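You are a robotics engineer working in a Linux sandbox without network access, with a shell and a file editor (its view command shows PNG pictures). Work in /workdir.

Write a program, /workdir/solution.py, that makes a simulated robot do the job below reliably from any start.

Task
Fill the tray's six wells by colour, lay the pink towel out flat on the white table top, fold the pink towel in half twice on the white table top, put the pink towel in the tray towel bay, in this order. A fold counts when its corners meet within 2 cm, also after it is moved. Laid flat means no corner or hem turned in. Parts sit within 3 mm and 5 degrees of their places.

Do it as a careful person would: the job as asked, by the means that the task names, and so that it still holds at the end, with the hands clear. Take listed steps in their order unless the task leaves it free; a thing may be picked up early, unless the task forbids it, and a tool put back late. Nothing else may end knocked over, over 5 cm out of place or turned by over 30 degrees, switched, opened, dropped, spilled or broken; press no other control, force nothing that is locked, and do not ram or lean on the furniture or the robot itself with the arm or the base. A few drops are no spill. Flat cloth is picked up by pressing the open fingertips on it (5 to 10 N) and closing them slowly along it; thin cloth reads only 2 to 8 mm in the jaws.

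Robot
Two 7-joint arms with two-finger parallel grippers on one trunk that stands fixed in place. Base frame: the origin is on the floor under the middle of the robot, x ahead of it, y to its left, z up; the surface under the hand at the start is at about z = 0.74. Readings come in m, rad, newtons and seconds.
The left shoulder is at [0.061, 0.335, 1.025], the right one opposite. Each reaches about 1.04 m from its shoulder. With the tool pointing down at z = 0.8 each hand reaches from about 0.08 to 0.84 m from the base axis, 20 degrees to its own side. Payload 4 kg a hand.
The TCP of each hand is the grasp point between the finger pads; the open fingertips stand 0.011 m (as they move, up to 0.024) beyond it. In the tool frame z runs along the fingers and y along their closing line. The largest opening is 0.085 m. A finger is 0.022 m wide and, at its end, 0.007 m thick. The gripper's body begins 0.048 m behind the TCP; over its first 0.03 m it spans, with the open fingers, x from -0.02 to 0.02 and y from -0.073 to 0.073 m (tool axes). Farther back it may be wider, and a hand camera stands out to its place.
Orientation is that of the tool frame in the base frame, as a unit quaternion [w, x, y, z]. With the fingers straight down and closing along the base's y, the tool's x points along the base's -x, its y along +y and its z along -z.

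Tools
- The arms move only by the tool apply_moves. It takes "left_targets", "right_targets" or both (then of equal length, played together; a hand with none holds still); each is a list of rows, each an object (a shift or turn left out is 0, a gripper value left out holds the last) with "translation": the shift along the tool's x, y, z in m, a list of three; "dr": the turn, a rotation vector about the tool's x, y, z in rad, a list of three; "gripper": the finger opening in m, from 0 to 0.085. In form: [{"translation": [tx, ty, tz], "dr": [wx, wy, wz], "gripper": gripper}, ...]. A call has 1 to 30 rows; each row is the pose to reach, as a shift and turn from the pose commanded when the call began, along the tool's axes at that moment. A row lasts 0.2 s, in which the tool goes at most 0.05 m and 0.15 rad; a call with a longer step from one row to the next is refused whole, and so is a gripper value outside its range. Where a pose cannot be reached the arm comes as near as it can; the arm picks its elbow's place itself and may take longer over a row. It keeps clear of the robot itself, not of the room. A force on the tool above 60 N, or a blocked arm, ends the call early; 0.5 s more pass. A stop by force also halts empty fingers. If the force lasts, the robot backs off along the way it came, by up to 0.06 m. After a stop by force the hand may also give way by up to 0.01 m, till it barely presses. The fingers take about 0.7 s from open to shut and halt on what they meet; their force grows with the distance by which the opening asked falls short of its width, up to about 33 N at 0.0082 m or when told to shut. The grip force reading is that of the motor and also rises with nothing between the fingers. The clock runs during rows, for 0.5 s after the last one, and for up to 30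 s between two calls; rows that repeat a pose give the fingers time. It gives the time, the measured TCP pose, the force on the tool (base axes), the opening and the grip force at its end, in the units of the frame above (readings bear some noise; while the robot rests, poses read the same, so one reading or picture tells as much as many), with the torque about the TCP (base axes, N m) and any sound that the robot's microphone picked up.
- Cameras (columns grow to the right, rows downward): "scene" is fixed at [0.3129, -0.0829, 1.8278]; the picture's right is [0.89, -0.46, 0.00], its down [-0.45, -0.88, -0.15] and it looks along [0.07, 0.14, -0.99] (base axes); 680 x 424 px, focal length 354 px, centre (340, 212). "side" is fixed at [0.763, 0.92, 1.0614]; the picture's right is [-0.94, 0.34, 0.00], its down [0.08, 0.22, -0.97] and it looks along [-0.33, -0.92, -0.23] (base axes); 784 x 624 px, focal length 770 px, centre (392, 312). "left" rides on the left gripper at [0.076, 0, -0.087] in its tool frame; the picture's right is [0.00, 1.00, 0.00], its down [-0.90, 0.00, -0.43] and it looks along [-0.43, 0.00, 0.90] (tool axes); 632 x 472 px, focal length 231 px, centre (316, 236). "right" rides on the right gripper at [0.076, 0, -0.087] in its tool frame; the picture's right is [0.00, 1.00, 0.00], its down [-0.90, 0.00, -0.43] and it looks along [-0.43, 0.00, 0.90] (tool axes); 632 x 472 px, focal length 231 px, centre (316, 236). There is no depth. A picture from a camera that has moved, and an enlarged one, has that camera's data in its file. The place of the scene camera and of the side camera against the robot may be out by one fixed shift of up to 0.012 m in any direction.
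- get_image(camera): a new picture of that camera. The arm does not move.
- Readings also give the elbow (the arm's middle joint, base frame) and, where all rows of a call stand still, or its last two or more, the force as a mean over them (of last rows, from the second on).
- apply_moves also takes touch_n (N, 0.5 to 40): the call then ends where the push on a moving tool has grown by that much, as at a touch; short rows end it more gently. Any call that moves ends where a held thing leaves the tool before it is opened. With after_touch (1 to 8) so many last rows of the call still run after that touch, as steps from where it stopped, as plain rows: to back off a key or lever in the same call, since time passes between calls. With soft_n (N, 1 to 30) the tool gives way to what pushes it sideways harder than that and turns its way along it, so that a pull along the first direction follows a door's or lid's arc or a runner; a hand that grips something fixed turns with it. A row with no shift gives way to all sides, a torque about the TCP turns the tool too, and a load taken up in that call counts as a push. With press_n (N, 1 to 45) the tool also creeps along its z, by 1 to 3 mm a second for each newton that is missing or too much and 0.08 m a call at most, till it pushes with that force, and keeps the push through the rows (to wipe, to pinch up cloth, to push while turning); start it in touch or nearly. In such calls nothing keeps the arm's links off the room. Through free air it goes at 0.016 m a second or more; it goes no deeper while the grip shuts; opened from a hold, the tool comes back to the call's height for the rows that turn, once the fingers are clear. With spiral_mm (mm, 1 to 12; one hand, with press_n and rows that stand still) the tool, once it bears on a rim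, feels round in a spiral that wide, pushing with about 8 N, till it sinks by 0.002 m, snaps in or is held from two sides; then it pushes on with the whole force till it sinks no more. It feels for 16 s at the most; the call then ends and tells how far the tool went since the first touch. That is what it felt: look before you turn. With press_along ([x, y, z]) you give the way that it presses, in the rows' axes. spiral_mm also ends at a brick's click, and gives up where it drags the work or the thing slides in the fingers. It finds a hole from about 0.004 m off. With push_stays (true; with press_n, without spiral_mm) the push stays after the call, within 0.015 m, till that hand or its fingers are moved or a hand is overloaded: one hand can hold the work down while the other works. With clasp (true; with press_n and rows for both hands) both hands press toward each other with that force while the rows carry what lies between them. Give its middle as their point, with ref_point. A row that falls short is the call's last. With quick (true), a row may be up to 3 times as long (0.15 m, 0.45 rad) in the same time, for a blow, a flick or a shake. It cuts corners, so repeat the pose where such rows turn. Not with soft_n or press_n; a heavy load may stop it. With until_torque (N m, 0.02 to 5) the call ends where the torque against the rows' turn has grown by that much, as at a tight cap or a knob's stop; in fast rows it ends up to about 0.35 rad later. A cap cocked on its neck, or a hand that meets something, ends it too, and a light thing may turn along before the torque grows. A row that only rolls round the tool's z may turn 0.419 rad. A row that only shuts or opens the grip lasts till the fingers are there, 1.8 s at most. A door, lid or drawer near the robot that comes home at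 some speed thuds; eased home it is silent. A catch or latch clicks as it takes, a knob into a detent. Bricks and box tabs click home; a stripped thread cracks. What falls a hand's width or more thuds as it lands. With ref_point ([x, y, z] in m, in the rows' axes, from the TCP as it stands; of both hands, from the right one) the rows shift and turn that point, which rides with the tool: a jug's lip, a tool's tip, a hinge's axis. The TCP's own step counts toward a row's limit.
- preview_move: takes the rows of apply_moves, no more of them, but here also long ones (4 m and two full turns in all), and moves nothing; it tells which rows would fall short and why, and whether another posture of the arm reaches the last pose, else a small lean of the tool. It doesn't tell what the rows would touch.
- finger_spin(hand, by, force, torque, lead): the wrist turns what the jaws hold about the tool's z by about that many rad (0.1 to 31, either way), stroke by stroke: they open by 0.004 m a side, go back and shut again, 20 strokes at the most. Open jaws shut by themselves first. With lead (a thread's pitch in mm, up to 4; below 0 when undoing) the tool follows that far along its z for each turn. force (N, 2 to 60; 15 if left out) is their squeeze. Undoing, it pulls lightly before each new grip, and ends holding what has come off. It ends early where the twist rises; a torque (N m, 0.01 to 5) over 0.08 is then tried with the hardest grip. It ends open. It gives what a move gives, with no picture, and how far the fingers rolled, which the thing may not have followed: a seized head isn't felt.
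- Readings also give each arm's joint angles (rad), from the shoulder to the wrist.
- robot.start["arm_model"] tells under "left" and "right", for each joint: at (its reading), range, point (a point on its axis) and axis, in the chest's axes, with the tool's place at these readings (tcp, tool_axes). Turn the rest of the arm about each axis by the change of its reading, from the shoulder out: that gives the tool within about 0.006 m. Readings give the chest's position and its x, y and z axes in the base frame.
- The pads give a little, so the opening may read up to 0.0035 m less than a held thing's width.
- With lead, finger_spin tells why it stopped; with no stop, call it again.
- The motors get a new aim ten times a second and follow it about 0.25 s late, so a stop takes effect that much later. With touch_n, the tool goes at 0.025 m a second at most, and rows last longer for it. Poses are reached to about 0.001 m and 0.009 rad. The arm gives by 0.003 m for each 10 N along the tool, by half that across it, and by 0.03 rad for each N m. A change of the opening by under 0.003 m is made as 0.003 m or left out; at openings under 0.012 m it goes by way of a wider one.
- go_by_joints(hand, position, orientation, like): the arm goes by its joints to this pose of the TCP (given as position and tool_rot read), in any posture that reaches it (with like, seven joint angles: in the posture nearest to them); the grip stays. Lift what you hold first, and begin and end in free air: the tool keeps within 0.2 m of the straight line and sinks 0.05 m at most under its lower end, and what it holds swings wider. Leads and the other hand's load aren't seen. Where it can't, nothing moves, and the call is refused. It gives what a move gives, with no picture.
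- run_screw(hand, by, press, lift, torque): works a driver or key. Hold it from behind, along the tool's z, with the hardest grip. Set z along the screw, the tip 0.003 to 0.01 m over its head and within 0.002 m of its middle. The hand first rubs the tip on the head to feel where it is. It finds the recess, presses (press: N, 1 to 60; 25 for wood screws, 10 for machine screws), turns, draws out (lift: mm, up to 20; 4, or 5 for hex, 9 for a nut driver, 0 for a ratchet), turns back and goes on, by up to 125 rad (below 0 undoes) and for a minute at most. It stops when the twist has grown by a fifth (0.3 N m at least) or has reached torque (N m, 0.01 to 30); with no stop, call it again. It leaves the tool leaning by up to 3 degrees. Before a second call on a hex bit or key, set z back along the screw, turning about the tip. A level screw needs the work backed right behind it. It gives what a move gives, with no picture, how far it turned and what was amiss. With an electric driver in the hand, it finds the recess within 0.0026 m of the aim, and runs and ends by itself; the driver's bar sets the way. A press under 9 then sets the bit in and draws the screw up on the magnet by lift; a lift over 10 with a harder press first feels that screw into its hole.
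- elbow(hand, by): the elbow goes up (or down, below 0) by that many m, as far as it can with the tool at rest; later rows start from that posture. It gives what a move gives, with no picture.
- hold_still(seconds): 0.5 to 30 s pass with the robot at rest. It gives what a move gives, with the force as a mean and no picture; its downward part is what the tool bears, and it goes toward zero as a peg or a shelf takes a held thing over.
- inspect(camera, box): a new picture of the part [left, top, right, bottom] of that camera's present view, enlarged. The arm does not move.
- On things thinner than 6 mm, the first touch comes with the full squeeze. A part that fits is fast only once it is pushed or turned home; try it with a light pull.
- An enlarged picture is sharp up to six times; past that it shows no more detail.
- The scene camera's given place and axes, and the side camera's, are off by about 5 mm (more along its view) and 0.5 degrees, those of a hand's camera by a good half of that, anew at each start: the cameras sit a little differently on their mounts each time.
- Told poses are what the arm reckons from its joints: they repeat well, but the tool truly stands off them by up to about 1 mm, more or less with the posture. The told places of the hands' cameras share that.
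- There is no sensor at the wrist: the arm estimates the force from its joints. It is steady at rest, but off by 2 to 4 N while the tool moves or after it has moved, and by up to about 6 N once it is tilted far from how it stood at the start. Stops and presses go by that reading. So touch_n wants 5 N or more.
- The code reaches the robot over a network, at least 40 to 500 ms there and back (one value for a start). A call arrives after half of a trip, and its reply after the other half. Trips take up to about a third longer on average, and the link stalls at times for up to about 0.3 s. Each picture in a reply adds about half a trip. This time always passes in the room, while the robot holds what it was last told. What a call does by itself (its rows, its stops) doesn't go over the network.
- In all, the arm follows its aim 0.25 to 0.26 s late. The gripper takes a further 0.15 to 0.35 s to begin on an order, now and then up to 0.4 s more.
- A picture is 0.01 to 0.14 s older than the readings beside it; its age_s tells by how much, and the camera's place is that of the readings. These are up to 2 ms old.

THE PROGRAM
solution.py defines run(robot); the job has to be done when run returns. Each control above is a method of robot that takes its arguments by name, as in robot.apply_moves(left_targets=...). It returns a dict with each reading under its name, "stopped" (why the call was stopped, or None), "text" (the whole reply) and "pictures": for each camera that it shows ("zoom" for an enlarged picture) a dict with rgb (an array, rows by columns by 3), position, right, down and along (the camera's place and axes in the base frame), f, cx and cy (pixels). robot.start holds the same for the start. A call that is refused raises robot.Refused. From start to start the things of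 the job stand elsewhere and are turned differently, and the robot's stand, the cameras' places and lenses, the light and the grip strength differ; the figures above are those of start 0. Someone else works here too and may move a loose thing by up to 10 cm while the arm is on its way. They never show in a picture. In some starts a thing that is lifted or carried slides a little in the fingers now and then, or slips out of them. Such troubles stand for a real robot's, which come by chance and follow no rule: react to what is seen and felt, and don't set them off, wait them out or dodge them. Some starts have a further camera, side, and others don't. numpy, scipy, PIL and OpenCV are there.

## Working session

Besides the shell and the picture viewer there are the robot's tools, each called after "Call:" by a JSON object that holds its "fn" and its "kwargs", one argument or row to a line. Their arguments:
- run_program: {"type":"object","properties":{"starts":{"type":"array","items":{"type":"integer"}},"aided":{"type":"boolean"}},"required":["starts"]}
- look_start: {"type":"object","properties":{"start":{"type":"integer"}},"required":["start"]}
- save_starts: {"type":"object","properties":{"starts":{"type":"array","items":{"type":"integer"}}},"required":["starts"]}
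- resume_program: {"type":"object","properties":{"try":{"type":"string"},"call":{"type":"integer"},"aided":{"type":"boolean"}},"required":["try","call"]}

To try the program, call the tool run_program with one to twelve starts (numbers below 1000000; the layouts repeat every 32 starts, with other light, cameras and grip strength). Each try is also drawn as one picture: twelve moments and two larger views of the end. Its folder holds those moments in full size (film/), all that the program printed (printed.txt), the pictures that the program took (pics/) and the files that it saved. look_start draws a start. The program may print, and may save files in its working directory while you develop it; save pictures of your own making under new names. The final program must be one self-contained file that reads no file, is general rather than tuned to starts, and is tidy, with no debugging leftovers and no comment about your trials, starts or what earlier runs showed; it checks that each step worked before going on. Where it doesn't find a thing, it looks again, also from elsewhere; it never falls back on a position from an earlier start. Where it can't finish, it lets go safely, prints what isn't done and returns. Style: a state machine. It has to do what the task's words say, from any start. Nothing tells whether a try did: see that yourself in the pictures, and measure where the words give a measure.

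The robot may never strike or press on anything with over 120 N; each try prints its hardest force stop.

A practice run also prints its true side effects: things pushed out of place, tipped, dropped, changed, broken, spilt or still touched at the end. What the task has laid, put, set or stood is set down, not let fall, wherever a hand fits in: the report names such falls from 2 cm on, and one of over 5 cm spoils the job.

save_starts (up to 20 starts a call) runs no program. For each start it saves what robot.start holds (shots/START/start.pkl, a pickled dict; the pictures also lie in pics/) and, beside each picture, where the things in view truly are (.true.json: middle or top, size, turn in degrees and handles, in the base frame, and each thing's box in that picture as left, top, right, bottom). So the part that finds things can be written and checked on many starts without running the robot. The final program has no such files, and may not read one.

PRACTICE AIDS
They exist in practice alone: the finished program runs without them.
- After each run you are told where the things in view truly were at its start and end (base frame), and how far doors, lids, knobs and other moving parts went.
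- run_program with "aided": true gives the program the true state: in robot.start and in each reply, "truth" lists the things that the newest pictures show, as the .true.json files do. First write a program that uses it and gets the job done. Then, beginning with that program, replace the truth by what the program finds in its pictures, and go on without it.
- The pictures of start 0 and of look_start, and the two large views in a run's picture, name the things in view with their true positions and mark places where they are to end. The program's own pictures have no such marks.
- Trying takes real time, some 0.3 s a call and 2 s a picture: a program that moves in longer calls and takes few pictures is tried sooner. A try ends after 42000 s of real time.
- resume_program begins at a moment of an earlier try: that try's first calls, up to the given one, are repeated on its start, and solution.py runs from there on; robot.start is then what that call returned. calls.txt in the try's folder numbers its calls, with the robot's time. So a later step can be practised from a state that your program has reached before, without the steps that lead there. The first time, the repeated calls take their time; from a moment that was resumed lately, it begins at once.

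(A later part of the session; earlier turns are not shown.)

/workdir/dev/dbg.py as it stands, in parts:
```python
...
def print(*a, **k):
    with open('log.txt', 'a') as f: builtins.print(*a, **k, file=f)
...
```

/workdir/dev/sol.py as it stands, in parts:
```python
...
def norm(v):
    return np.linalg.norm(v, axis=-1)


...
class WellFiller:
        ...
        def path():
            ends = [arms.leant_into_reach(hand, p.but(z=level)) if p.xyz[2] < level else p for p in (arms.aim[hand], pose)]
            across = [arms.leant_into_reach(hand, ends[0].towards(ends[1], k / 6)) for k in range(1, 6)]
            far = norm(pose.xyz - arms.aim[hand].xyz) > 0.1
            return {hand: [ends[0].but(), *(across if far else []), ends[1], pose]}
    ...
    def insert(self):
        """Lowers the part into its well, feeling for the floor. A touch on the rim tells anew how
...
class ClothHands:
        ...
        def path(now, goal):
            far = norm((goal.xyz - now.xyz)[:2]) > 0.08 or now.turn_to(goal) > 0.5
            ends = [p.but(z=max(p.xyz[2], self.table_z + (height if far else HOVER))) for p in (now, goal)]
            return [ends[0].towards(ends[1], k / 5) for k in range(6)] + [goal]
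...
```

```bash
cd /workdir/runs && cat > ../dev/g5.py <<'EOF'
import pickle, glob, sys, numpy as np
from numpy.linalg import norm
rows=[]
def load(p):
    out=[]
    with open(p,'rb') as f:
        while True:
            try: out.append(pickle.load(f))
            except EOFError: return out
def gap(c):
    a=np.array(list(c.values()))[:,:2]; return norm(a[:,None]-a,axis=-1).max()*1000
def rel(r,tag):
    c=r[tag]['c']; l=r['to_left'] if tag in('before','pinched3') else r['along']; f=np.array([l[1],-l[0]])
    m=c['Bl'][:2]
    return {k:np.array([(c[k][:2]-m)@-l,(c[k][:2]-m)@f])*1000 for k in ('Br','Tr','Tl','Bl')}
if __name__=='__main__':
  for p in sorted(glob.glob(sys.argv[1]+'/transfers.pkl')):
    print(p.split('/')[0])
    for r in load(p):
        v=r['variant']
        s='%s g%2.0f w%2.0f l%.2f f%2.0f p%d '%('B' if v['bay'] else 'F' if v['first'] else ' ',v['STACK_GAP']*1000,v['STACK_OPENING']*1000,v['STACK_LEAN'],v['STACK_FORCE'],v['STOW'])
        s+=' '.join('%4.1f'%(r[t]['w']*1000) if t in r else '  - ' for t in('pinched3','carried','held3'))
        s+=' | gap '+' '.join('%3.0f'%gap(r[t]['c']) if t in r else '  -' for t in('before','pinched3','carried','held3','stowed'))
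        for t in('before','stowed'):
            if t in r:
                e=rel(r,t); s+=' | '+' '.join('%3.0f,%3.0f'%tuple(e[k]) for k in('Br','Tr','Tl'))
        print(s)
EOF
python3 ../dev/g5.py '097_*'
```

```text
097_start80
F g10 w72 l0.24 f14 p0 16.5 12.3 12.1 | gap  15  46  26  46  21 |   4,  4  13, -1  14,  6 |  -8,  4   0, -3  13,  5
  g11 w78 l0.32 f14 p1 17.2 13.6 12.8 | gap  21  24  17  42  19 |  -8,  4   0, -3  13,  5 |   4, -2  -1, -3  18, -1
  g 5 w72 l0.19 f14 p1 14.3 12.3 11.7 | gap  19  49  28  43  20 |   4, -2  -1, -3  18, -1 |  -4, -5  -3, -6  16, -1
  g11 w66 l0.32 f19 p1 16.5 10.8  9.9 | gap  20  25  43  24  22 |  -4, -5  -3, -6  16, -2 |  -3,-14  -8, -8  13, -1
  g 5 w72 l0.19 f14 p0 14.7 11.7 10.8 | gap  22  46  29  45  28 |  -3,-14  -8, -8  13, -1 | -22,-11  -6, -9   4,  1
  g 5 w78 l0.19 f14 p2 15.6 14.1 14.1 | gap  28  23  28  30  33 | -23, -8  -7, -8   4,  1 | -30, -9 -12,-10  -0,  6
  g11 w72 l0.32 f 9 p0 15.6 12.8 12.1 | gap  33  26  23  30  27 | -30, -8 -12,-10   0,  6 | -26, -3 -18, -8  -1,  7
  g 5 w78 l0.25 f19 p0 18.0 15.2 13.2 | gap  27  25  20  21  22 | -26, -1 -18, -8  -1,  7 | -18,  2 -18,-10   1,  2
  g11 w72 l0.32 f 9 p2 14.1 11.2 11.2 | gap  22  21  83  81  96 | -18,  3 -19, -9   1,  2 | -27,-89 -29,-11  -5,  5
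B g10 w72 l0.24 f14 p0 17.6 12.8 12.3 | gap  18  48  23  32  18 |   0, -1   8, -5   6, 13 |  -5, -7   6,-11   2,  7
097_start81
F g10 w72 l0.24 f14 p0 16.8 12.5 12.0 | gap  21  31  36  41  24 |  10,-10  13, -2  16, 10 |   1,-18  14, -9  16,  2
  g 5 w78 l0.19 f14 p1 18.5 17.3 17.3 | gap  24  38  29  21  30 |   2,-18  14, -9  16,  2 | -14,-14   3, -9  10,  4
  g 5 w72 l0.32 f19 p0 16.8 11.3 10.8 | gap  30  25  32  23  35 | -16,-12   2, -9  10,  3 | -23,-18  -3,-19   7,  1
F g10 w72 l0.24 f14 p0 13.9  9.6  9.6 | gap  18  28  31  44  50 |   1, -6   7, -9  14,  6 | -38, -1  -2,-10  12,  6
097_start82
F g10 w72 l0.24 f14 p0 14.7 11.7 11.1 | gap  15  38  19  24  15 |   3,  0  10,  1  13,  8 |   5, -1  12, -0  14,  6
  g 5 w78 l0.25 f14 p1 15.3 13.5 13.5 | gap  15  33  21  31  17 |   5, -1  12,  0  14,  6 |  -4,  3   7,  2  13,  8
  g11 w66 l0.32 f19 p1 14.1 11.1 10.8 | gap  17  16  23  15  12 |  -4,  3   7,  2  12,  8 |  -1, -0   5, -1  10,  6
  g11 w66 l0.32 f 9 p0 12.3 10.8 11.1 | gap  12  22  25  29  32 |  -1, -0   5, -1  10,  5 | -22, -7 -13,  8   6,  9
  g11 w78 l0.25 f19 p2 14.4 10.5 10.5 | gap  32  27  23  24  38 | -22, -7 -13,  9   6,  9 | -25,-18 -11,  1   4,  7
F g10 w72 l0.24 f14 p0 15.6 11.1 10.8 | gap  13  43  26  49  15 |   3, -3  10, -9  13,  3 |   4, -3  11, -9  15,  1
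  g 5 w78 l0.25 f 9 p0 14.4 13.2 12.9 | gap  15  37  26  38  23 |   4, -3  11, -9  15,  1 |   1, -8  16,-16  16, -3
  g11 w66 l0.19 f 9 p2 11.1  9.3  9.3 | gap  23  26  82  37  37 |   1, -8  16,-16  16, -3 |  17,-32   7,-36  16, -4
097_start83
F g10 w72 l0.24 f14 p0 16.0 12.5 11.5 | gap  14  31  18  28  24 |   3,  1  10, -2  14, -1 | -12,  4  -3, -1  11, -2
  g 5 w66 l0.19 f14 p1 15.4 12.5 12.2 | gap  24  30  14  25  33 | -12,  4  -3, -1  11, -2 | -22,  4  -8,  3  10, -2
  g11 w78 l0.25 f 9 p0 14.7 12.5  9.9 | gap  33  27  25  36  55 | -22,  2  -8,  2  10, -1 | -48, -7 -24,  3   7, -1
F g10 w72 l0.24 f14 p0 15.7 12.2 11.5 | gap  13  44  30  43  15 |   5, -1  11, -2  12,  5 |   6, -2   5, -2  15,  2
  g 5 w72 l0.19 f19 p0 16.0 13.4 12.8 | gap  15  43  24  49  15 |   6, -2   5, -2  15,  2 |   3,  1   2, -1  15,  2
  g 5 w78 l0.25 f19 p0 16.6 13.4 13.1 | gap  15  46  19  46  17 |   3,  1   2, -1  15,  3 |  -4,  1  -4, -1  13,  3
  g11 w72 l0.32 f14 p1 15.4 13.1 12.5 | gap  17  34  10  36  30 |  -4,  1  -4, -1  13,  3 | -19,  8 -11,  5  11,  5
  g 5 w66 l0.19 f14 p0 12.2 10.2  9.9 | gap  30  27  43  46  44 | -20,  6 -11,  4  11,  6 | -39,  2 -21,  3   5,  7
F g10 w72 l0.24 f14 p0 14.4 12.5 12.2 | gap  12  32  13  25  16 |   3,  0  10, -5  12,  1 |   1,  3  12, -8  12,  0
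B g10 w72 l0.24 f14 p0 14.7 12.5 12.2 | gap  16  26  19  27  21 |   1,  3  12, -8  12,  0 |  -3,  1  13,-13   9, -2
097_start84
F g10 w72 l0.24 f14 p0 17.5 13.2 12.4 | gap  13  30  21  22   7 |  -2,  8   7,  1   9,  1 |   5, -5   5, -5   5,  0
  g11 w78 l0.19 f19 p1 21.1 15.1 15.1 | gap   7   6  25   6  19 |   5, -5   5, -5   5,  0 | -13, -6   6,-12   1,  1
  g11 w78 l0.19 f19 p1 20.8 16.1 15.6 | gap  19  13  18  13  25 | -12, -6   6,-11   1,  1 | -17, -7   6,-17  -2,  4
  g11 w72 l0.25 f14 p0 16.3 12.0 11.5 | gap  25  24  34  20  28 | -17, -7   6,-17  -2,  4 | -18,-21  -2,-15  -6,  4
  g 5 w66 l0.25 f14 p1 17.3 13.7 13.7 | gap  28  19  24  19  35 | -19,-20  -3,-15  -6,  4 | -18,-27 -11, -9  -8,  7
F g10 w72 l0.24 f14 p0 16.8 12.4 12.0 | gap  12  24   9  21   9 |  -1,  4   8,  1  10, -1 |  -1,  6  -0,  5   7,  1
  g11 w66 l0.19 f14 p0 16.8 13.7 12.7 | gap   9  11  11  10   8 |  -1,  6   0,  5   7,  1 |  -1,  4  -0,  3   6,  1
  g11 w78 l0.32 f 9 p1 18.4 13.7 12.7 | gap   8  11  12  19  21 |  -1,  4  -0,  3   6,  1 | -19,  9  -7,  5  -1,  2
  g 5 w72 l0.32 f14 p0 18.0 13.7 13.2 | gap  21  14  16  11   9 | -19,  8  -7,  5  -1,  2 |   4, -5   7,  1   7,  3
B g10 w72 l0.24 f14 p0 19.9 13.9 13.2 | gap   9  11  14  23  22 |   4, -5   7,  1   7,  3 | -11,  4  10, -1   4,  3
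097_start85
F g10 w72 l0.24 f14 p0 14.4 11.8 11.0 | gap  18  46  30  56  32 |  -0, -8  12,-13   7,  2 |  26,-18  11,-15   6, -0
  g 5 w66 l0.25 f 9 p1 12.2 10.3  9.9 | gap  32  34  38  37  29 |  27,-16  12,-14   6,  0 |  13,-20  -3,-15  -5,  3
  g 5 w72 l0.25 f 9 p0 14.1 12.5 12.2 | gap  29  24  32  36  26 |  11,-21  -5,-15  -5,  4 |   5,-23 -13,-14  -2,  2
  g11 w66 l0.19 f14 p0 12.2  9.9  9.5 | gap  26  26  29  29  30 |   4,-23 -13,-14  -2,  2 |   3,-27 -21,-13  -9,  0
  g 5 w78 l0.25 f 9 p1 16.7 14.4 14.4 | gap  30  24  39  37  35 |   2,-27 -21,-12  -9,  0 | -16,-32 -27,-13  -6, -1
F g10 w72 l0.24 f14 p0 11.0  8.7  8.7 | gap  15  29  91  52  42 |   4, -6  12, -8  15, -1 |  11,-41   6,-13  13, -5
097_start86
F g10 w72 l0.24 f14 p0 16.0 11.6 11.2 | gap  17  33  35  56  28 |   8, -7  15, -7  16,  4 |  16,-21  21,-18  12,  0
  g 5 w72 l0.25 f 9 p2 15.6 14.5 14.5 | gap  28  48  30  30  23 |  17,-20  22,-17  12,  1 |  11,-20  16,-16   8,  1
  g 5 w78 l0.25 f14 p1 16.3 13.3 13.3 | gap  23  24  34  30  25 |   9,-21  14,-18   8,  0 |   0,-23  11,-22   9, -1
  g11 w66 l0.19 f 9 p0 13.3 11.6 11.6 | gap  25  29  35  21  33 |  -1,-23  10,-22   9, -1 | -15,-25  -7,-16  -2,  5
  g11 w78 l0.25 f 9 p1 15.1 13.9 13.6 | gap  33  33  42  35  40 | -15,-25  -7,-16  -2,  5 | -15,-35 -12,-17  -0,  2
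F g10 w72 l0.24 f14 p0 16.0 12.1 11.6 | gap  12  45  34  45  21 |   0, -3  10, -7  10,  2 |   6,-10  17,-13   7,  0
  g11 w72 l0.19 f14 p1 13.9 10.9 10.9 | gap  21  28  34  33  27 |   5,-10  16,-14   7, -1 |   3,-19  16,-23   4, -3
  g 5 w66 l0.19 f14 p0 10.0  9.2  8.8 | gap  27  33  95  71  84 |   3,-19  15,-23   4, -3 |  17,-81 -14,-10  -5,  1
F g10 w72 l0.24 f14 p0 15.6 11.6 11.2 | gap  16  44  48  47  16 |  -2,  4   7, -2  14,  8 |   4, -5  12, -7  15,  4
B g10 w72 l0.24 f14 p0 14.8 10.4  9.5 | gap  16  35  43  32  16 |   4, -5  12, -8  15,  3 |  -1, -4  12,-11  12,  4
097_start87
F g10 w72 l0.24 f14 p0 17.3 12.7 11.9 | gap  16  40  30  46  14 |   5,  2   9,  0  16,  2 |   3,  2  10, -1  14, -0
  g 5 w72 l0.25 f19 p0 18.4 12.7 12.4 | gap  14  42  33  44  13 |   3,  2  10, -2  14, -1 |  -4,  5   7, -2   7,  0
  g 5 w78 l0.25 f14 p1 15.7 14.0 13.5 | gap  13  35  31  29  15 |  -4,  5   7, -2   7,  0 | -12,  6   1, -1   1,  4
  g11 w78 l0.32 f19 p0 17.3 13.5 13.5 | gap  15  19  29  24  20 | -12,  7   1, -1   1,  4 | -17, 10  -2, -3  -0,  4
  g 5 w72 l0.25 f14 p0 17.5 13.5 13.2 | gap  20  16  29  16  23 | -16, 11  -2, -3  -0,  4 | -15, 11   0, -6   2,  5
  g 5 w78 l0.25 f14 p1 16.7 15.1 15.1 | gap  23  14  30  18  16 | -15, 11   0, -6   2,  5 | -13,  6  -3, -5   1,  3
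  g11 w66 l0.32 f 9 p1 13.2 11.6 10.8 | gap  16  18  36  28  28 | -13,  7  -3, -5   1,  3 | -20, 19  -3, -2  -1,  7
  g11 w66 l0.25 f14 p2 11.9 10.8 10.5 | gap  28  29  22  17  32 | -20, 19  -3, -2  -1,  7 | -28, 16  -7,  1  -3,  8
  g 5 w72 l0.25 f19 p1 18.4 12.4 11.9 | gap  32  38  15  29  38 | -26, 18  -7,  1  -3,  8 | -32, 20 -14,  4  -6, 13
B g10 w72 l0.24 f14 p0 16.7 12.7 11.9 | gap  18  33  28  28  16 |  10, -8  16, -9  15, -6 |   3, -6  11,-12  14, -7
097_start88
F g10 w72 l0.24 f14 p0 11.8  9.1  9.1 | gap  18  27  48  29  22 |   4,-11  10,-14  11,  3 |  -9,-17   6,-21   7, -3
  g 5 w72 l0.32 f 9 p2 14.1 13.3 13.3 | gap  22  25  38  36  40 | -12,-15   2,-22   6, -5 | -32,-10 -18,-36   4, -2
F g10 w72 l0.24 f14 p0 15.6 11.0 10.6 | gap  15  26  23  24  26 |   2, -2  11,-10  14, -1 | -13,  1   7,-11  13, -3
  g 5 w72 l0.19 f 9 p1 13.7 12.9 12.5 | gap  26  57  29  35  24 | -13,  2   6,-11  13, -4 |  -3, -2  13,-19  19,-10
  g 5 w78 l0.32 f14 p2 14.8 13.7 13.7 | gap  24  30  34  38  25 |  -3, -2  13,-19  19,-10 |  -3,  1  15,-17  16, -3
  g11 w78 l0.25 f14 p0 16.7 13.3 12.9 | gap  25  36  32  42  28 |  -3,  1  14,-18  16, -4 |  -3,  4  16,-17  15, -1
  g 5 w66 l0.32 f19 p2 16.7 12.2 12.2 | gap  28  39  40  39  33 |  -3,  4  15,-18  15, -2 | -12,  5   8,-20   6, -4
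  g11 w66 l0.19 f 9 p2 11.8 10.3 10.3 | gap  33  35  32  30  31 | -11,  6   7,-21   6, -5 | -29, -3  -0,-16   1,  4
  g 5 w66 l0.32 f14 p2 14.8 12.2 12.2 | gap  31  20  25  19  45 | -29, -3  -1,-16   1,  4 | -41, -1   1,-17  -2,  6
097_start89
F g10 w72 l0.24 f14 p0 19.6 13.1 12.7 | gap  12  20  23  22  16 |   7, -3  10, -4  12, -1 |   6, -2  12,-11  15, -3
  g 5 w66 l0.25 f 9 p2 17.7 14.4 14.1 | gap  16  32  25  24  14 |   6, -2  11,-12  15, -4 |   4, -4   5,-10  14, -3
  g11 w66 l0.19 f14 p0 16.7 12.7 12.0 | gap  14  36  31  40  18 |   4, -4   5,-10  14, -3 |   7, -5  13,-13  17, -4
  g 5 w66 l0.32 f 9 p0 17.3 14.1 12.7 | gap  18  33  27  36  20 |   7, -5  13,-13  17, -4 |   5, -6  14,-14  18, -5
  g 5 w66 l0.19 f14 p0 17.7 13.7 12.7 | gap  20  32  18  26  17 |   5, -6  14,-14  18, -4 |   4, -6   1,-10  16, -3
  g11 w72 l0.19 f19 p2 20.3 14.4 14.1 | gap  17  26  19  21  18 |   4, -6   1,-10  16, -3 |   5, -6  -1,-10  16, -3
  g 5 w66 l0.25 f 9 p1 19.2 15.2 14.4 | gap  18  30  24  30  20 |   5, -6  -1,-10  16, -3 |   5,-10  -2,-11  16, -2
  g 5 w72 l0.19 f 9 p1 17.3 15.2 15.2 | gap  20  22  32  28  20 |   5,-10  -2,-11  16, -3 |   1,-10   2,-15  19, -5
  g 5 w72 l0.19 f19 p0 19.2 14.8 14.1 | gap  20  25  23  28  20 |   0,-10   1,-15  19, -6 |  -3, -9   7,-17  17, -5
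B g10 w72 l0.24 f14 p0 14.4 10.4 10.1 | gap  20  23  89  50  40 |  -4, -9   6,-17  17, -6 |   9,-39  -1,-22  12, -7
097_start90
F g10 w72 l0.24 f14 p0 16.3 12.8 12.2 | gap  21  37  23  42  23 |   6, -8  15,-14  19, -8 |   7,-12  17,-16  19,-10
  g 5 w78 l0.19 f14 p0 17.3 14.4 14.1 | gap  23  57  24  39  28 |   8,-12  18,-15  19, -9 |   6,-14  22,-18  21,-11
  g11 w72 l0.25 f19 p1 18.9 15.7 16.0 | gap  28  27  24  20  31 |   6,-14  22,-18  21,-11 |   9,-17  24,-20  23,-13
  g 5 w78 l0.25 f 9 p1 17.6 15.7 15.7 | gap  31  27  27  32  33 |   9,-17  25,-19  23,-12 |   8,-18  25,-22  22,-13
  g 5 w78 l0.19 f 9 p1 18.9 15.7 15.4 | gap  33  42  28  29  33 |   9,-17  26,-20  23,-12 |   4,-15  22,-25  19,-14
  g 5 w66 l0.25 f19 p0 10.9  9.3  9.3 | gap  33  39 101  67  67 |   4,-15  23,-24  19,-13 |  17,-65  17,-22  19,-11
F g10 w72 l0.24 f14 p0 15.7 12.8 11.2 | gap  11  34  22  41  12 |   3,  2   7,  2  10,  4 |   2,  3   4,  0  12,  2
  g11 w66 l0.25 f 9 p0 14.4 12.5 12.2 | gap  12  34  19  30  17 |   2,  3   4,  0  12,  2 |   6,  3  -4,  3  13,  3
  g 5 w66 l0.32 f14 p0 16.0 13.4 11.5 | gap  17  31  16  35  33 |   6,  3  -4,  3  13,  3 | -18,  8 -11,  5  14,  2
B g10 w72 l0.24 f14 p0 16.0 12.8 12.5 | gap  33  49  19  48  31 | -18,  7 -11,  5  14,  3 | -16,  6 -18,  5  13,  1
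097_start91
F g10 w72 l0.24 f14 p0 17.1 12.3 11.9 | gap  14  38  21  45  27 |   5, -3  13, -5  11,  4 |  13, -3  22,-16  10,  2
  g 5 w78 l0.19 f 9 p2 17.1 12.3 12.3 | gap  27  50  34  31  24 |  13, -3  22,-16  10,  3 |   7,-11  15,-19   5,  1
  g11 w66 l0.19 f14 p1 14.3  9.5  9.1 | gap  24  23  37  51  68 |   6,-11  13,-21   5,  1 |  29,-57 -19, -9  -4,  1
F g10 w72 l0.24 f14 p0 16.4 12.9 11.9 | gap  15  39  20  40  16 |   3,  0  10,  2  14,  4 |   2,  0  10, -1  16,  1
  g 5 w78 l0.25 f19 p2 19.9 14.7 14.3 | gap  16  38  32  43  39 |   2,  0  10, -1  16,  1 | -25,-17   4, -1   9,  3
```

```bash
cd /workdir; cat dev/e56.py dev/mkv.py dev/lastq.sh; nproc
```

```text
import glob as _g, json
import os
V = json.load(open('/workdir/dev/variant.json'))
def take_variant():
    n = len(_g.glob('/workdir/runs/[0-9]*_start70')) - V['first']
    V.update(V['queue'][min(n, len(V['queue']) - 1)]); print('VARIANT', n, V['queue'][min(n, len(V['queue']) - 1)])
def show(tag, pic=True):
    ROBOT.get_image(camera='scene'); t = ROBOT.truth['pink towel']; p = ROBOT.truth['purple face roller']
    a = JOB.arms.pose(HAND); tip = a.xyz + a.rot[:, 2] * tip_length(JOB.arms.width(HAND)); c = TC()
    cs = np.array(list(c.values()))[:, :2]
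    print(f'{tag:8s} tip', ((tip - at_height(JOB.wells.tray.top, 0.745)) * 1000).round().astype(int).tolist(), ' '.join(f'{k} %d,%d,%d' % tuple((c[k] - at_height(tip, 0.745)) * 1000) for k in ('Br', 'Tr', 'Tl', 'Bl')),
          'gap %.0f' % (norm(cs[:, None] - cs).max() * 1000), 'w%.1f' % (JOB.arms.width(HAND) * 1000), 'F', JOB.arms.reading[HAND + '_force'], 'roller', p['tilt'], 'top', round(t['top_z'] * 1000 - 745), t['lies_open'],
          'box', ((np.array(t['corners'])[:, :2] - JOB.wells.tray.top[:2]) * 1000).round().astype(int).tolist())
    if pic and V.get('pics'):
        s = SIDE; d = (tip + at_height([0, 0.02], -0.01) - s['position']); z = d @ s['along']; u, v = s['cx'] + s['f'] * (d @ s['right']) / z, s['cy'] + s['f'] * (d @ s['down']) / z
        r = s['f'] * 0.14 / z
        ROBOT.inspect(camera='side', box=[int(max(0, u - r)), int(v - 0.8 * r), int(u + r), int(v + 0.8 * r)])
def run(robot):
    global JOB, ROBOT, HAND, SIDE
    take_variant(); ROBOT = Spy(robot); JOB = Job(ROBOT); revive(V['revive'])
    SIDE = {k: np.array(v) for k, v in ROBOT.get_image(camera='side')['pictures']['side'].items()}
    f, arms, cloth, tray = JOB.folder, JOB.arms, JOB.cloth, JOB.wells.tray
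    ROBOT.get_image(camera='scene'); corner = np.array(list(TC().values()))[:, :2].mean(0)
    W = V['W']
    start = corner + (W / 2 - V['out']) * f.to_left - V['side'] * f.to_far
    hem = corner - V['side'] * f.to_far
    body = corner + TOWEL_SIDE / 4 * (f.to_left - f.to_far) - hem
    turn = nearest_turn(angle_of(tray.rot[:2, 1]) - angle_of(f.to_left), 0)
    rot = turn_about(UP * turn)[:2, :2]
    along, across = rot @ f.to_left, rot @ f.to_far
    end = tray.place([0, BAY_SHIFT])[:2] - rot @ body
    hand = HAND = V['hand']; other = HANDS[hand == "left"]
    yaw = nearest_turn(closing_yaw(f.to_left), arms.middle_yaw(hand, (start + end) / 2), math.pi)
    cloth.fly({other: cloth.aside(other)})
    pose = arms.leant_into_reach(hand, tips_at(start, f.table_z + (W / 2 + 0.007) * math.sin(V['lean']), yaw, V['lean'] * f.to_left, opening=W))
    print('lean', pose.lean)
    cloth.fly({hand: pose.but(by=UP * HOVER, grip=W)}); show('before', False)
    arms.go({hand: pose.but(by=UP * 0.008)}, speed=0.15, rest=2)
    press = V['F'] + np.clip(arms.reading[hand + "_force"][2], -1, 3)
    down = dict(press_n=press, press_along=(arms.aim[hand].rot.T @ -UP).tolist())
    for _ in range(2): arms.go({hand: arms.aim[hand].but()}, rest=4, **down)
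    show('pressed')
    for w, lean, shift in V['close']:
        a = arms.aim[hand]; w0 = arms.width(hand); tip = a.xyz + a.rot[:, 2] * tip_length(w0)
        b = a.but(lean=a.lean + lean * f.to_left); b = b.but(xyz=tip - b.rot[:, 2] * tip_length(w0) + at_height(shift * f.to_left, 0.0), grip=w)
        arms.go({hand: b}, **down); show('closed')
    floor = TRAY_FLOOR
    if V.get('table'): end, along, turn, floor = hem, f.to_left, 0.0, 0.0
    lift = [tips_at(hem + d * f.to_left, f.table_z + z, yaw, ln * f.to_left) for d, z, ln in V['lift']]
    lay = [tips_at(end + a * along, f.table_z + floor + z, yaw + turn, lean * along) for a, z, lean in V['path']]
    arms.go(cloth.within_reach({hand: lift}), speed=0.18, rest=2); show('lifted')
    if V.get('stop'): return
    arms.go(cloth.within_reach({hand: [lift[-1].towards(lay[0], k / 4) for k in range(1, 5)]}), speed=0.18, rest=2)
    show('carried')
    for k, pose in enumerate(lay[1:]):
        arms.go(cloth.within_reach({hand: [pose]}), speed=0.1); k in V.get('shown', [5]) and show('lay%d' % k)
    arms.go({hand: arms.aim[hand].but(grip=V['opening'], by=at_height(V['shift'][0] * along, V['shift'][1]))}); show('open')
    arms.go(cloth.within_reach({hand: [arms.aim[hand].but(by=-0.04 * arms.aim[hand].rot[:, 2]), arms.aim[hand].but(by=UP * 0.10)]}))
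    show('stowed')
import json, glob, sys
base = {"revive": "/workdir/runs/078_start70/k16_corner.pkl", "hand": "right", "W": 0.072, "out": 0.016, "side": 0.070, "lean": 0.24, "F": 14, "close": [[0.0, 0, 0]],
 "lift": [[0.035, 0.05, 0.25], [0.08, 0.11, 0.25], [0.13, 0.19, 0.25]],
 "path": [[0.148, 0.19, 0.25], [0.148, 0.125, 0.25], [0.110, 0.092, 0.2], [0.085, 0.07, 0.15], [0.067, 0.048, 0.1], [0.058, 0.032, 0.1]], "shown": [4], "opening": 0.085, "shift": [-0.010, 0.006]}
base['first'] = len(glob.glob('/workdir/runs/[0-9]*_start70')) + 1
base['queue'] = eval(sys.stdin.read())
json.dump(base, open('/workdir/dev/variant.json', 'w'))
cd /workdir/runs; for d in $(ls -d [0-9]*_start70 | sort | tail -$1); do echo $d; grep -E "^(VARIANT|before|closed|lay4|open|stowed|.*STOP|.*REACH)" $d/log.txt | sed 's/ F \[[^]]*\]//' | cut -c1-190; done; date
2
```

```bash
cd /workdir/runs && cat > ../dev/g6.py <<'EOF'
import sys; sys.path.insert(0,'../dev')
from g5 import *
for p in sorted(glob.glob(sys.argv[1]+'/transfers.pkl')):
    for r in load(p):
        v=r['variant']
        if not v['first'] or 'stowed' not in r: continue
        print(p[9:11],'gap %2.0f->%2.0f'%(gap(r['before']['c']),gap(r['stowed']['c'])),' '.join('%4.1f'%(r[t]['w']*1000) for t in('pinched3','carried','held3')))
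        for t in('before','pinched3','carried','held3','stowed'):
            l=r['to_left'] if t in('before','pinched3') else r['along']; f=np.array([l[1],-l[0]])
            tip=r[{'before':'pinched3','stowed':'held3'}.get(t,t)]['tip']
            z0=tip[2] if t=='carried' else 0.74
            print('     %-9s'%t,'  '.join('%4.0f%4.0f%4.0f'%(((r[t]['c'][k][:2]-tip[:2])@-l)*1000,((r[t]['c'][k][:2]-tip[:2])@f)*1000,(r[t]['c'][k][2]-z0)*1000) for k in('Br','Tr','Tl','Bl')))
EOF
python3 ../dev/g6.py '097_*' | head -150
```

```text
80 gap 15->21 16.5 12.3 12.1
     before      20  66   3    30  61   9    30  68  22    17  62  25
     pinched3    36  57   3    35  52  28    39  58  39    -7  62  51
     carried     31  50 -28    36  54  -5    44  59   0    18  64  37
     held3       32  54   3    33  53  34    42  57  46    -5  62  66
     stowed      28  71   3    36  64   7    49  72  15    36  67  25
81 gap 21->24 16.8 12.5 12.0
     before      18  53   3    22  61   9    25  73  10     9  64  32
     pinched3    19  45   4    40  44   4    45  60  24    14  59  50
     carried      9  45  -9    34  43 -22    39  65  -8    17  67  33
     held3       17  43  15    40  40  18    40  63  39     9  66  56
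     stowed      35  52   3    47  61   6    49  72   6    33  70  28
81 gap 18->50 13.9  9.6  9.6
     before      14  60   3    20  57   7    27  72  16    13  66  20
     pinched3    29  56   3    32  49   4    43  60  10    15  62  48
     carried     30  38 -37    27  37 -27    40  53 -27    28  68  20
     held3        6  64   3    33  47  17    49  53  22    14  64  64
     stowed       8  68   3    44  59   3    58  75   7    46  69  13
82 gap 15->15 14.7 11.7 11.1
     before      21  63   3    28  64   8    31  71  17    18  63  20
     pinched3    33  50   5    38  51  14    45  53  28     7  53  59
     carried     27  51 -14    34  53  -9    44  59   4    26  61  20
     held3       31  51  20    35  52  26    41  55  35    17  55  64
     stowed      59  64   3    66  65   8    68  71  17    54  65  20
82 gap 13->15 15.6 11.1 10.8
     before      20  63   5    27  57  10    30  69   8    17  66  21
     pinched3    35  55   3    33  50  30    39  60  30    -4  61  56
     carried     31  47 -28    32  54  -6    34  64  -8    13  66  36
     held3       40  51  17    31  52  33    38  61  31    -8  61  70
     stowed      44  67   5    51  61   8    55  71   8    40  70  19
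83 gap 14->24 16.0 12.5 11.5
     before      22  67   5    29  64  10    33  65  16    19  66  21
     pinched3    37  58   3    38  53  23    43  54  28    14  63  54
     carried     33  51 -21    35  55  -7    42  56  -5    28  68  29
     held3       30  59   8    32  58  32    40  53  36    14  66  61
     stowed      34  72   4    43  67   7    57  67   6    46  68  18
83 gap 13->15 15.7 12.2 11.5
     before      23  64   4    29  63  10    30  70  16    18  65  23
     pinched3    42  49   3    44  51  19    46  53  25     3  61  58
     carried     36  38 -28    42  41 -21    51  44 -15    29  64  33
     held3       45  41  11    40  52  22    46  48  32     8  64  64
     stowed      51  66   3    50  66   9    60  70  15    45  68  21
83 gap 12->16 14.4 12.5 12.2
     before      21  67   6    28  62   8    30  68  13    18  67  21
     pinched3    33  60   9    37  50  13    40  54  20     9  60  60
     carried     28  62 -14    32  53 -11    36  57  -8    24  63  39
     held3       32  59  17    33  50  20    37  52  24    13  60  69
     stowed      48  72   5    59  61   7    59  69  11    47  69  19
84 gap 13-> 7 17.5 13.2 12.4
     before      19  72   5    28  65   7    30  65  15    21  64  24
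     pinched3    35  62  13    41  51  14    38  58  24    13  64  57
     carried     34  60  -8    38  52 -11    36  62   1    24  67  39
     held3       30  63  21    37  52  23    37  57  37    19  65  61
     stowed      50  66   3    50  66   9    50  71  14    45  71  24
84 gap 12-> 9 16.8 12.4 12.0
     before      21  69   4    30  67   8    32  65  14    22  65  20
     pinched3    36  61   6    41  51   9    37  52  29    18  56  55
     carried     28  62 -18    32  55 -19    36  59   0    30  64  28
     held3       36  57   5    34  53  14    37  49  34    18  57  68
     stowed      46  72   3    47  72   9    54  68  12    47  67  19
85 gap 18->32 14.4 11.8 11.0
     before      16  61   4    27  56   8    23  71  13    16  69  26
     pinched3    34  50   3    37  41  12    29  59  42    -8  52  67
     carried     29  40 -31    32  37 -22    35  64   1    18  64  43
     held3       47  32  16    39  38  26    32  61  46     1  63  68
     stowed      73  50   3    58  54   9    54  69   9    48  69  24
85 gap 15->42 11.0  8.7  8.7
     before      12  62   3    20  60   8    23  67  13     8  68  23
     pinched3    31  60   3    36  46  16    40  53  24    13  64  48
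     carried     99  28-177    32  48 -15    35  58  -8    16  66  33
     held3       51  26   3    35  38   5    42  50  30    15  63  61
     stowed      54  25   3    49  53   3    56  61   5    43  66  18
86 gap 17->28 16.0 11.6 11.2
     before      19  57   3    26  57   8    27  68  13    11  64  32
     pinched3    35  47   3    40  44   8    43  54  26    12  61  53
     carried     31  35 -26    35  39 -21    43  57  -3    17  66  36
     held3       44  32   9    43  38  25    38  57  35     0  66  61
     stowed      59  50   3    64  53   8    55  71   8    43  71  28
86 gap 12->21 16.0 12.1 11.6
     before      16  62   3    26  58  10    26  67  16    16  65  26
     pinched3    34  54   3    38  44  11    32  58  33    -5  55  65
     carried     34  36 -32    38  48 -11    37  62   2    20  67  31
     held3       41  41   3    39  44  33    32  59  41     3  66  61
     stowed      50  62   3    61  59   9    51  72  16    44  72  24
86 gap 16->16 15.6 11.6 11.2
     before      16  64   3    25  58   9    32  68   8    18  60  22
     pinched3    36  49   6    38  49  14    43  54  15    -1  60  53
     carried     39  19 -32    26  49 -18    36  54 -17    25  65  32
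     held3       42  35   3    37  47  22    42  52  24     4  64  65
     stowed      53  59   3    61  57   7    64  68   7    49  64  24
87 gap 16->14 17.3 12.7 11.9
     before      23  69   4    27  67   9    34  69  19    18  67  23
     pinched3    40  53   4    43  54  10    47  49  18     9  64  56
     carried     35  50 -20    37  55 -15    44  53 -11    17  65  43
     held3       38  52  14    43  52  24    45  49  33     3  67  66
     stowed      49  70   3    57  66   9    60  68  18    46  68  24
88 gap 18->22 11.8  9.1  9.1
     before      13  60   3    20  57   8    21  74   9    10  71  26
     pinched3    30  56   4    36  42   8    41  60   4    27  68  35
     carried     69  63-177    29  43 -18    31  66 -21    22  75   5
     held3       19  62   5    30  45  17    36  60  11    22  73  41
     stowed      29  63   3    44  58   3    44  76   3    37  79  17
88 gap 15->26 15.6 11.0 10.6
     before      17  67  11    26  59   9    29  67  15    15  69  23
     pinched3    36  58  10    38  51  18    37  62  40    18  68  45
     carried     33  56 -19    34  50 -15    46  60  -7    27  72  14
     held3       26  60   7    36  49  17    43  60  37    24  69  47
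     stowed      27  73   7    47  60   4    53  68   4    40  71  17
89 gap 12->16 19.6 13.1 12.7
     before      27  63   4    30  62   9    32  65  22    20  66  23
     pinched3    39  52   4    39  53  11    43  56  26    25  64  40
     carried     29  47 -25    31  50 -19    43  54 -10    31  70  15
     held3       30  49   3    35  50  20    43  51  35    27  65  49
     stowed      52  70   4    57  61   8    61  69  19    46  73  21
90 gap 21->23 16.3 12.8 12.2
     before      20  63   3    29  57   3    33  63  12    14  71  21
     pinched3    30  59  10    28  52  16    33  57  26    -4  63  61
     carried     24  59 -14    26  53  -9    35  58  -1    14  68  41
     held3       33  55  16    30  49  28    35  53  39    -6  64  70
     stowed      56  61   3    66  57   4    68  63  12    49  73  21
90 gap 11->12 15.7 12.8 11.2
     before      25  63   4    29  63  10    32  65  20    22  61  22
     pinched3    37  49   5    40  50  13    44  50  24    11  58  59
     carried     30  49 -18    34  54 -12    45  53  -6    25  62  40
     held3       38  47  22    36  53  30    45  48  37     6  60  72
     stowed      50  66   3    52  63   8    60  65  18    48  63  20
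91 gap 14->27 17.1 12.3 11.9
     before      17  63   3    25  61   9    23  70  14    12  66  29
     pinched3    36  54   9    41  47  14    39  57  24     5  59  56
     carried     31  54 -19    36  49 -17    38  63  -4    22  64  33
     held3       40  49  22    42  43  28    36  60  41     1  62  66
     stowed      57  62   3    66  49   9    54  68  12    44  65  25
91 gap 15->16 16.4 12.9 11.9
     before      23  64   3    30  66   9    34  68  16    20  64  21
     pinched3    31  55   3    37  56  12    42  56  22     4  64  53
     carried     23  57 -20    33  60 -12    43  60  -6    25  68  33
     held3       36  50  13    36  58  30    43  55  36     5  66  65
     stowed      52  65   3    60  64   8    66  66  15    50  65  20
```

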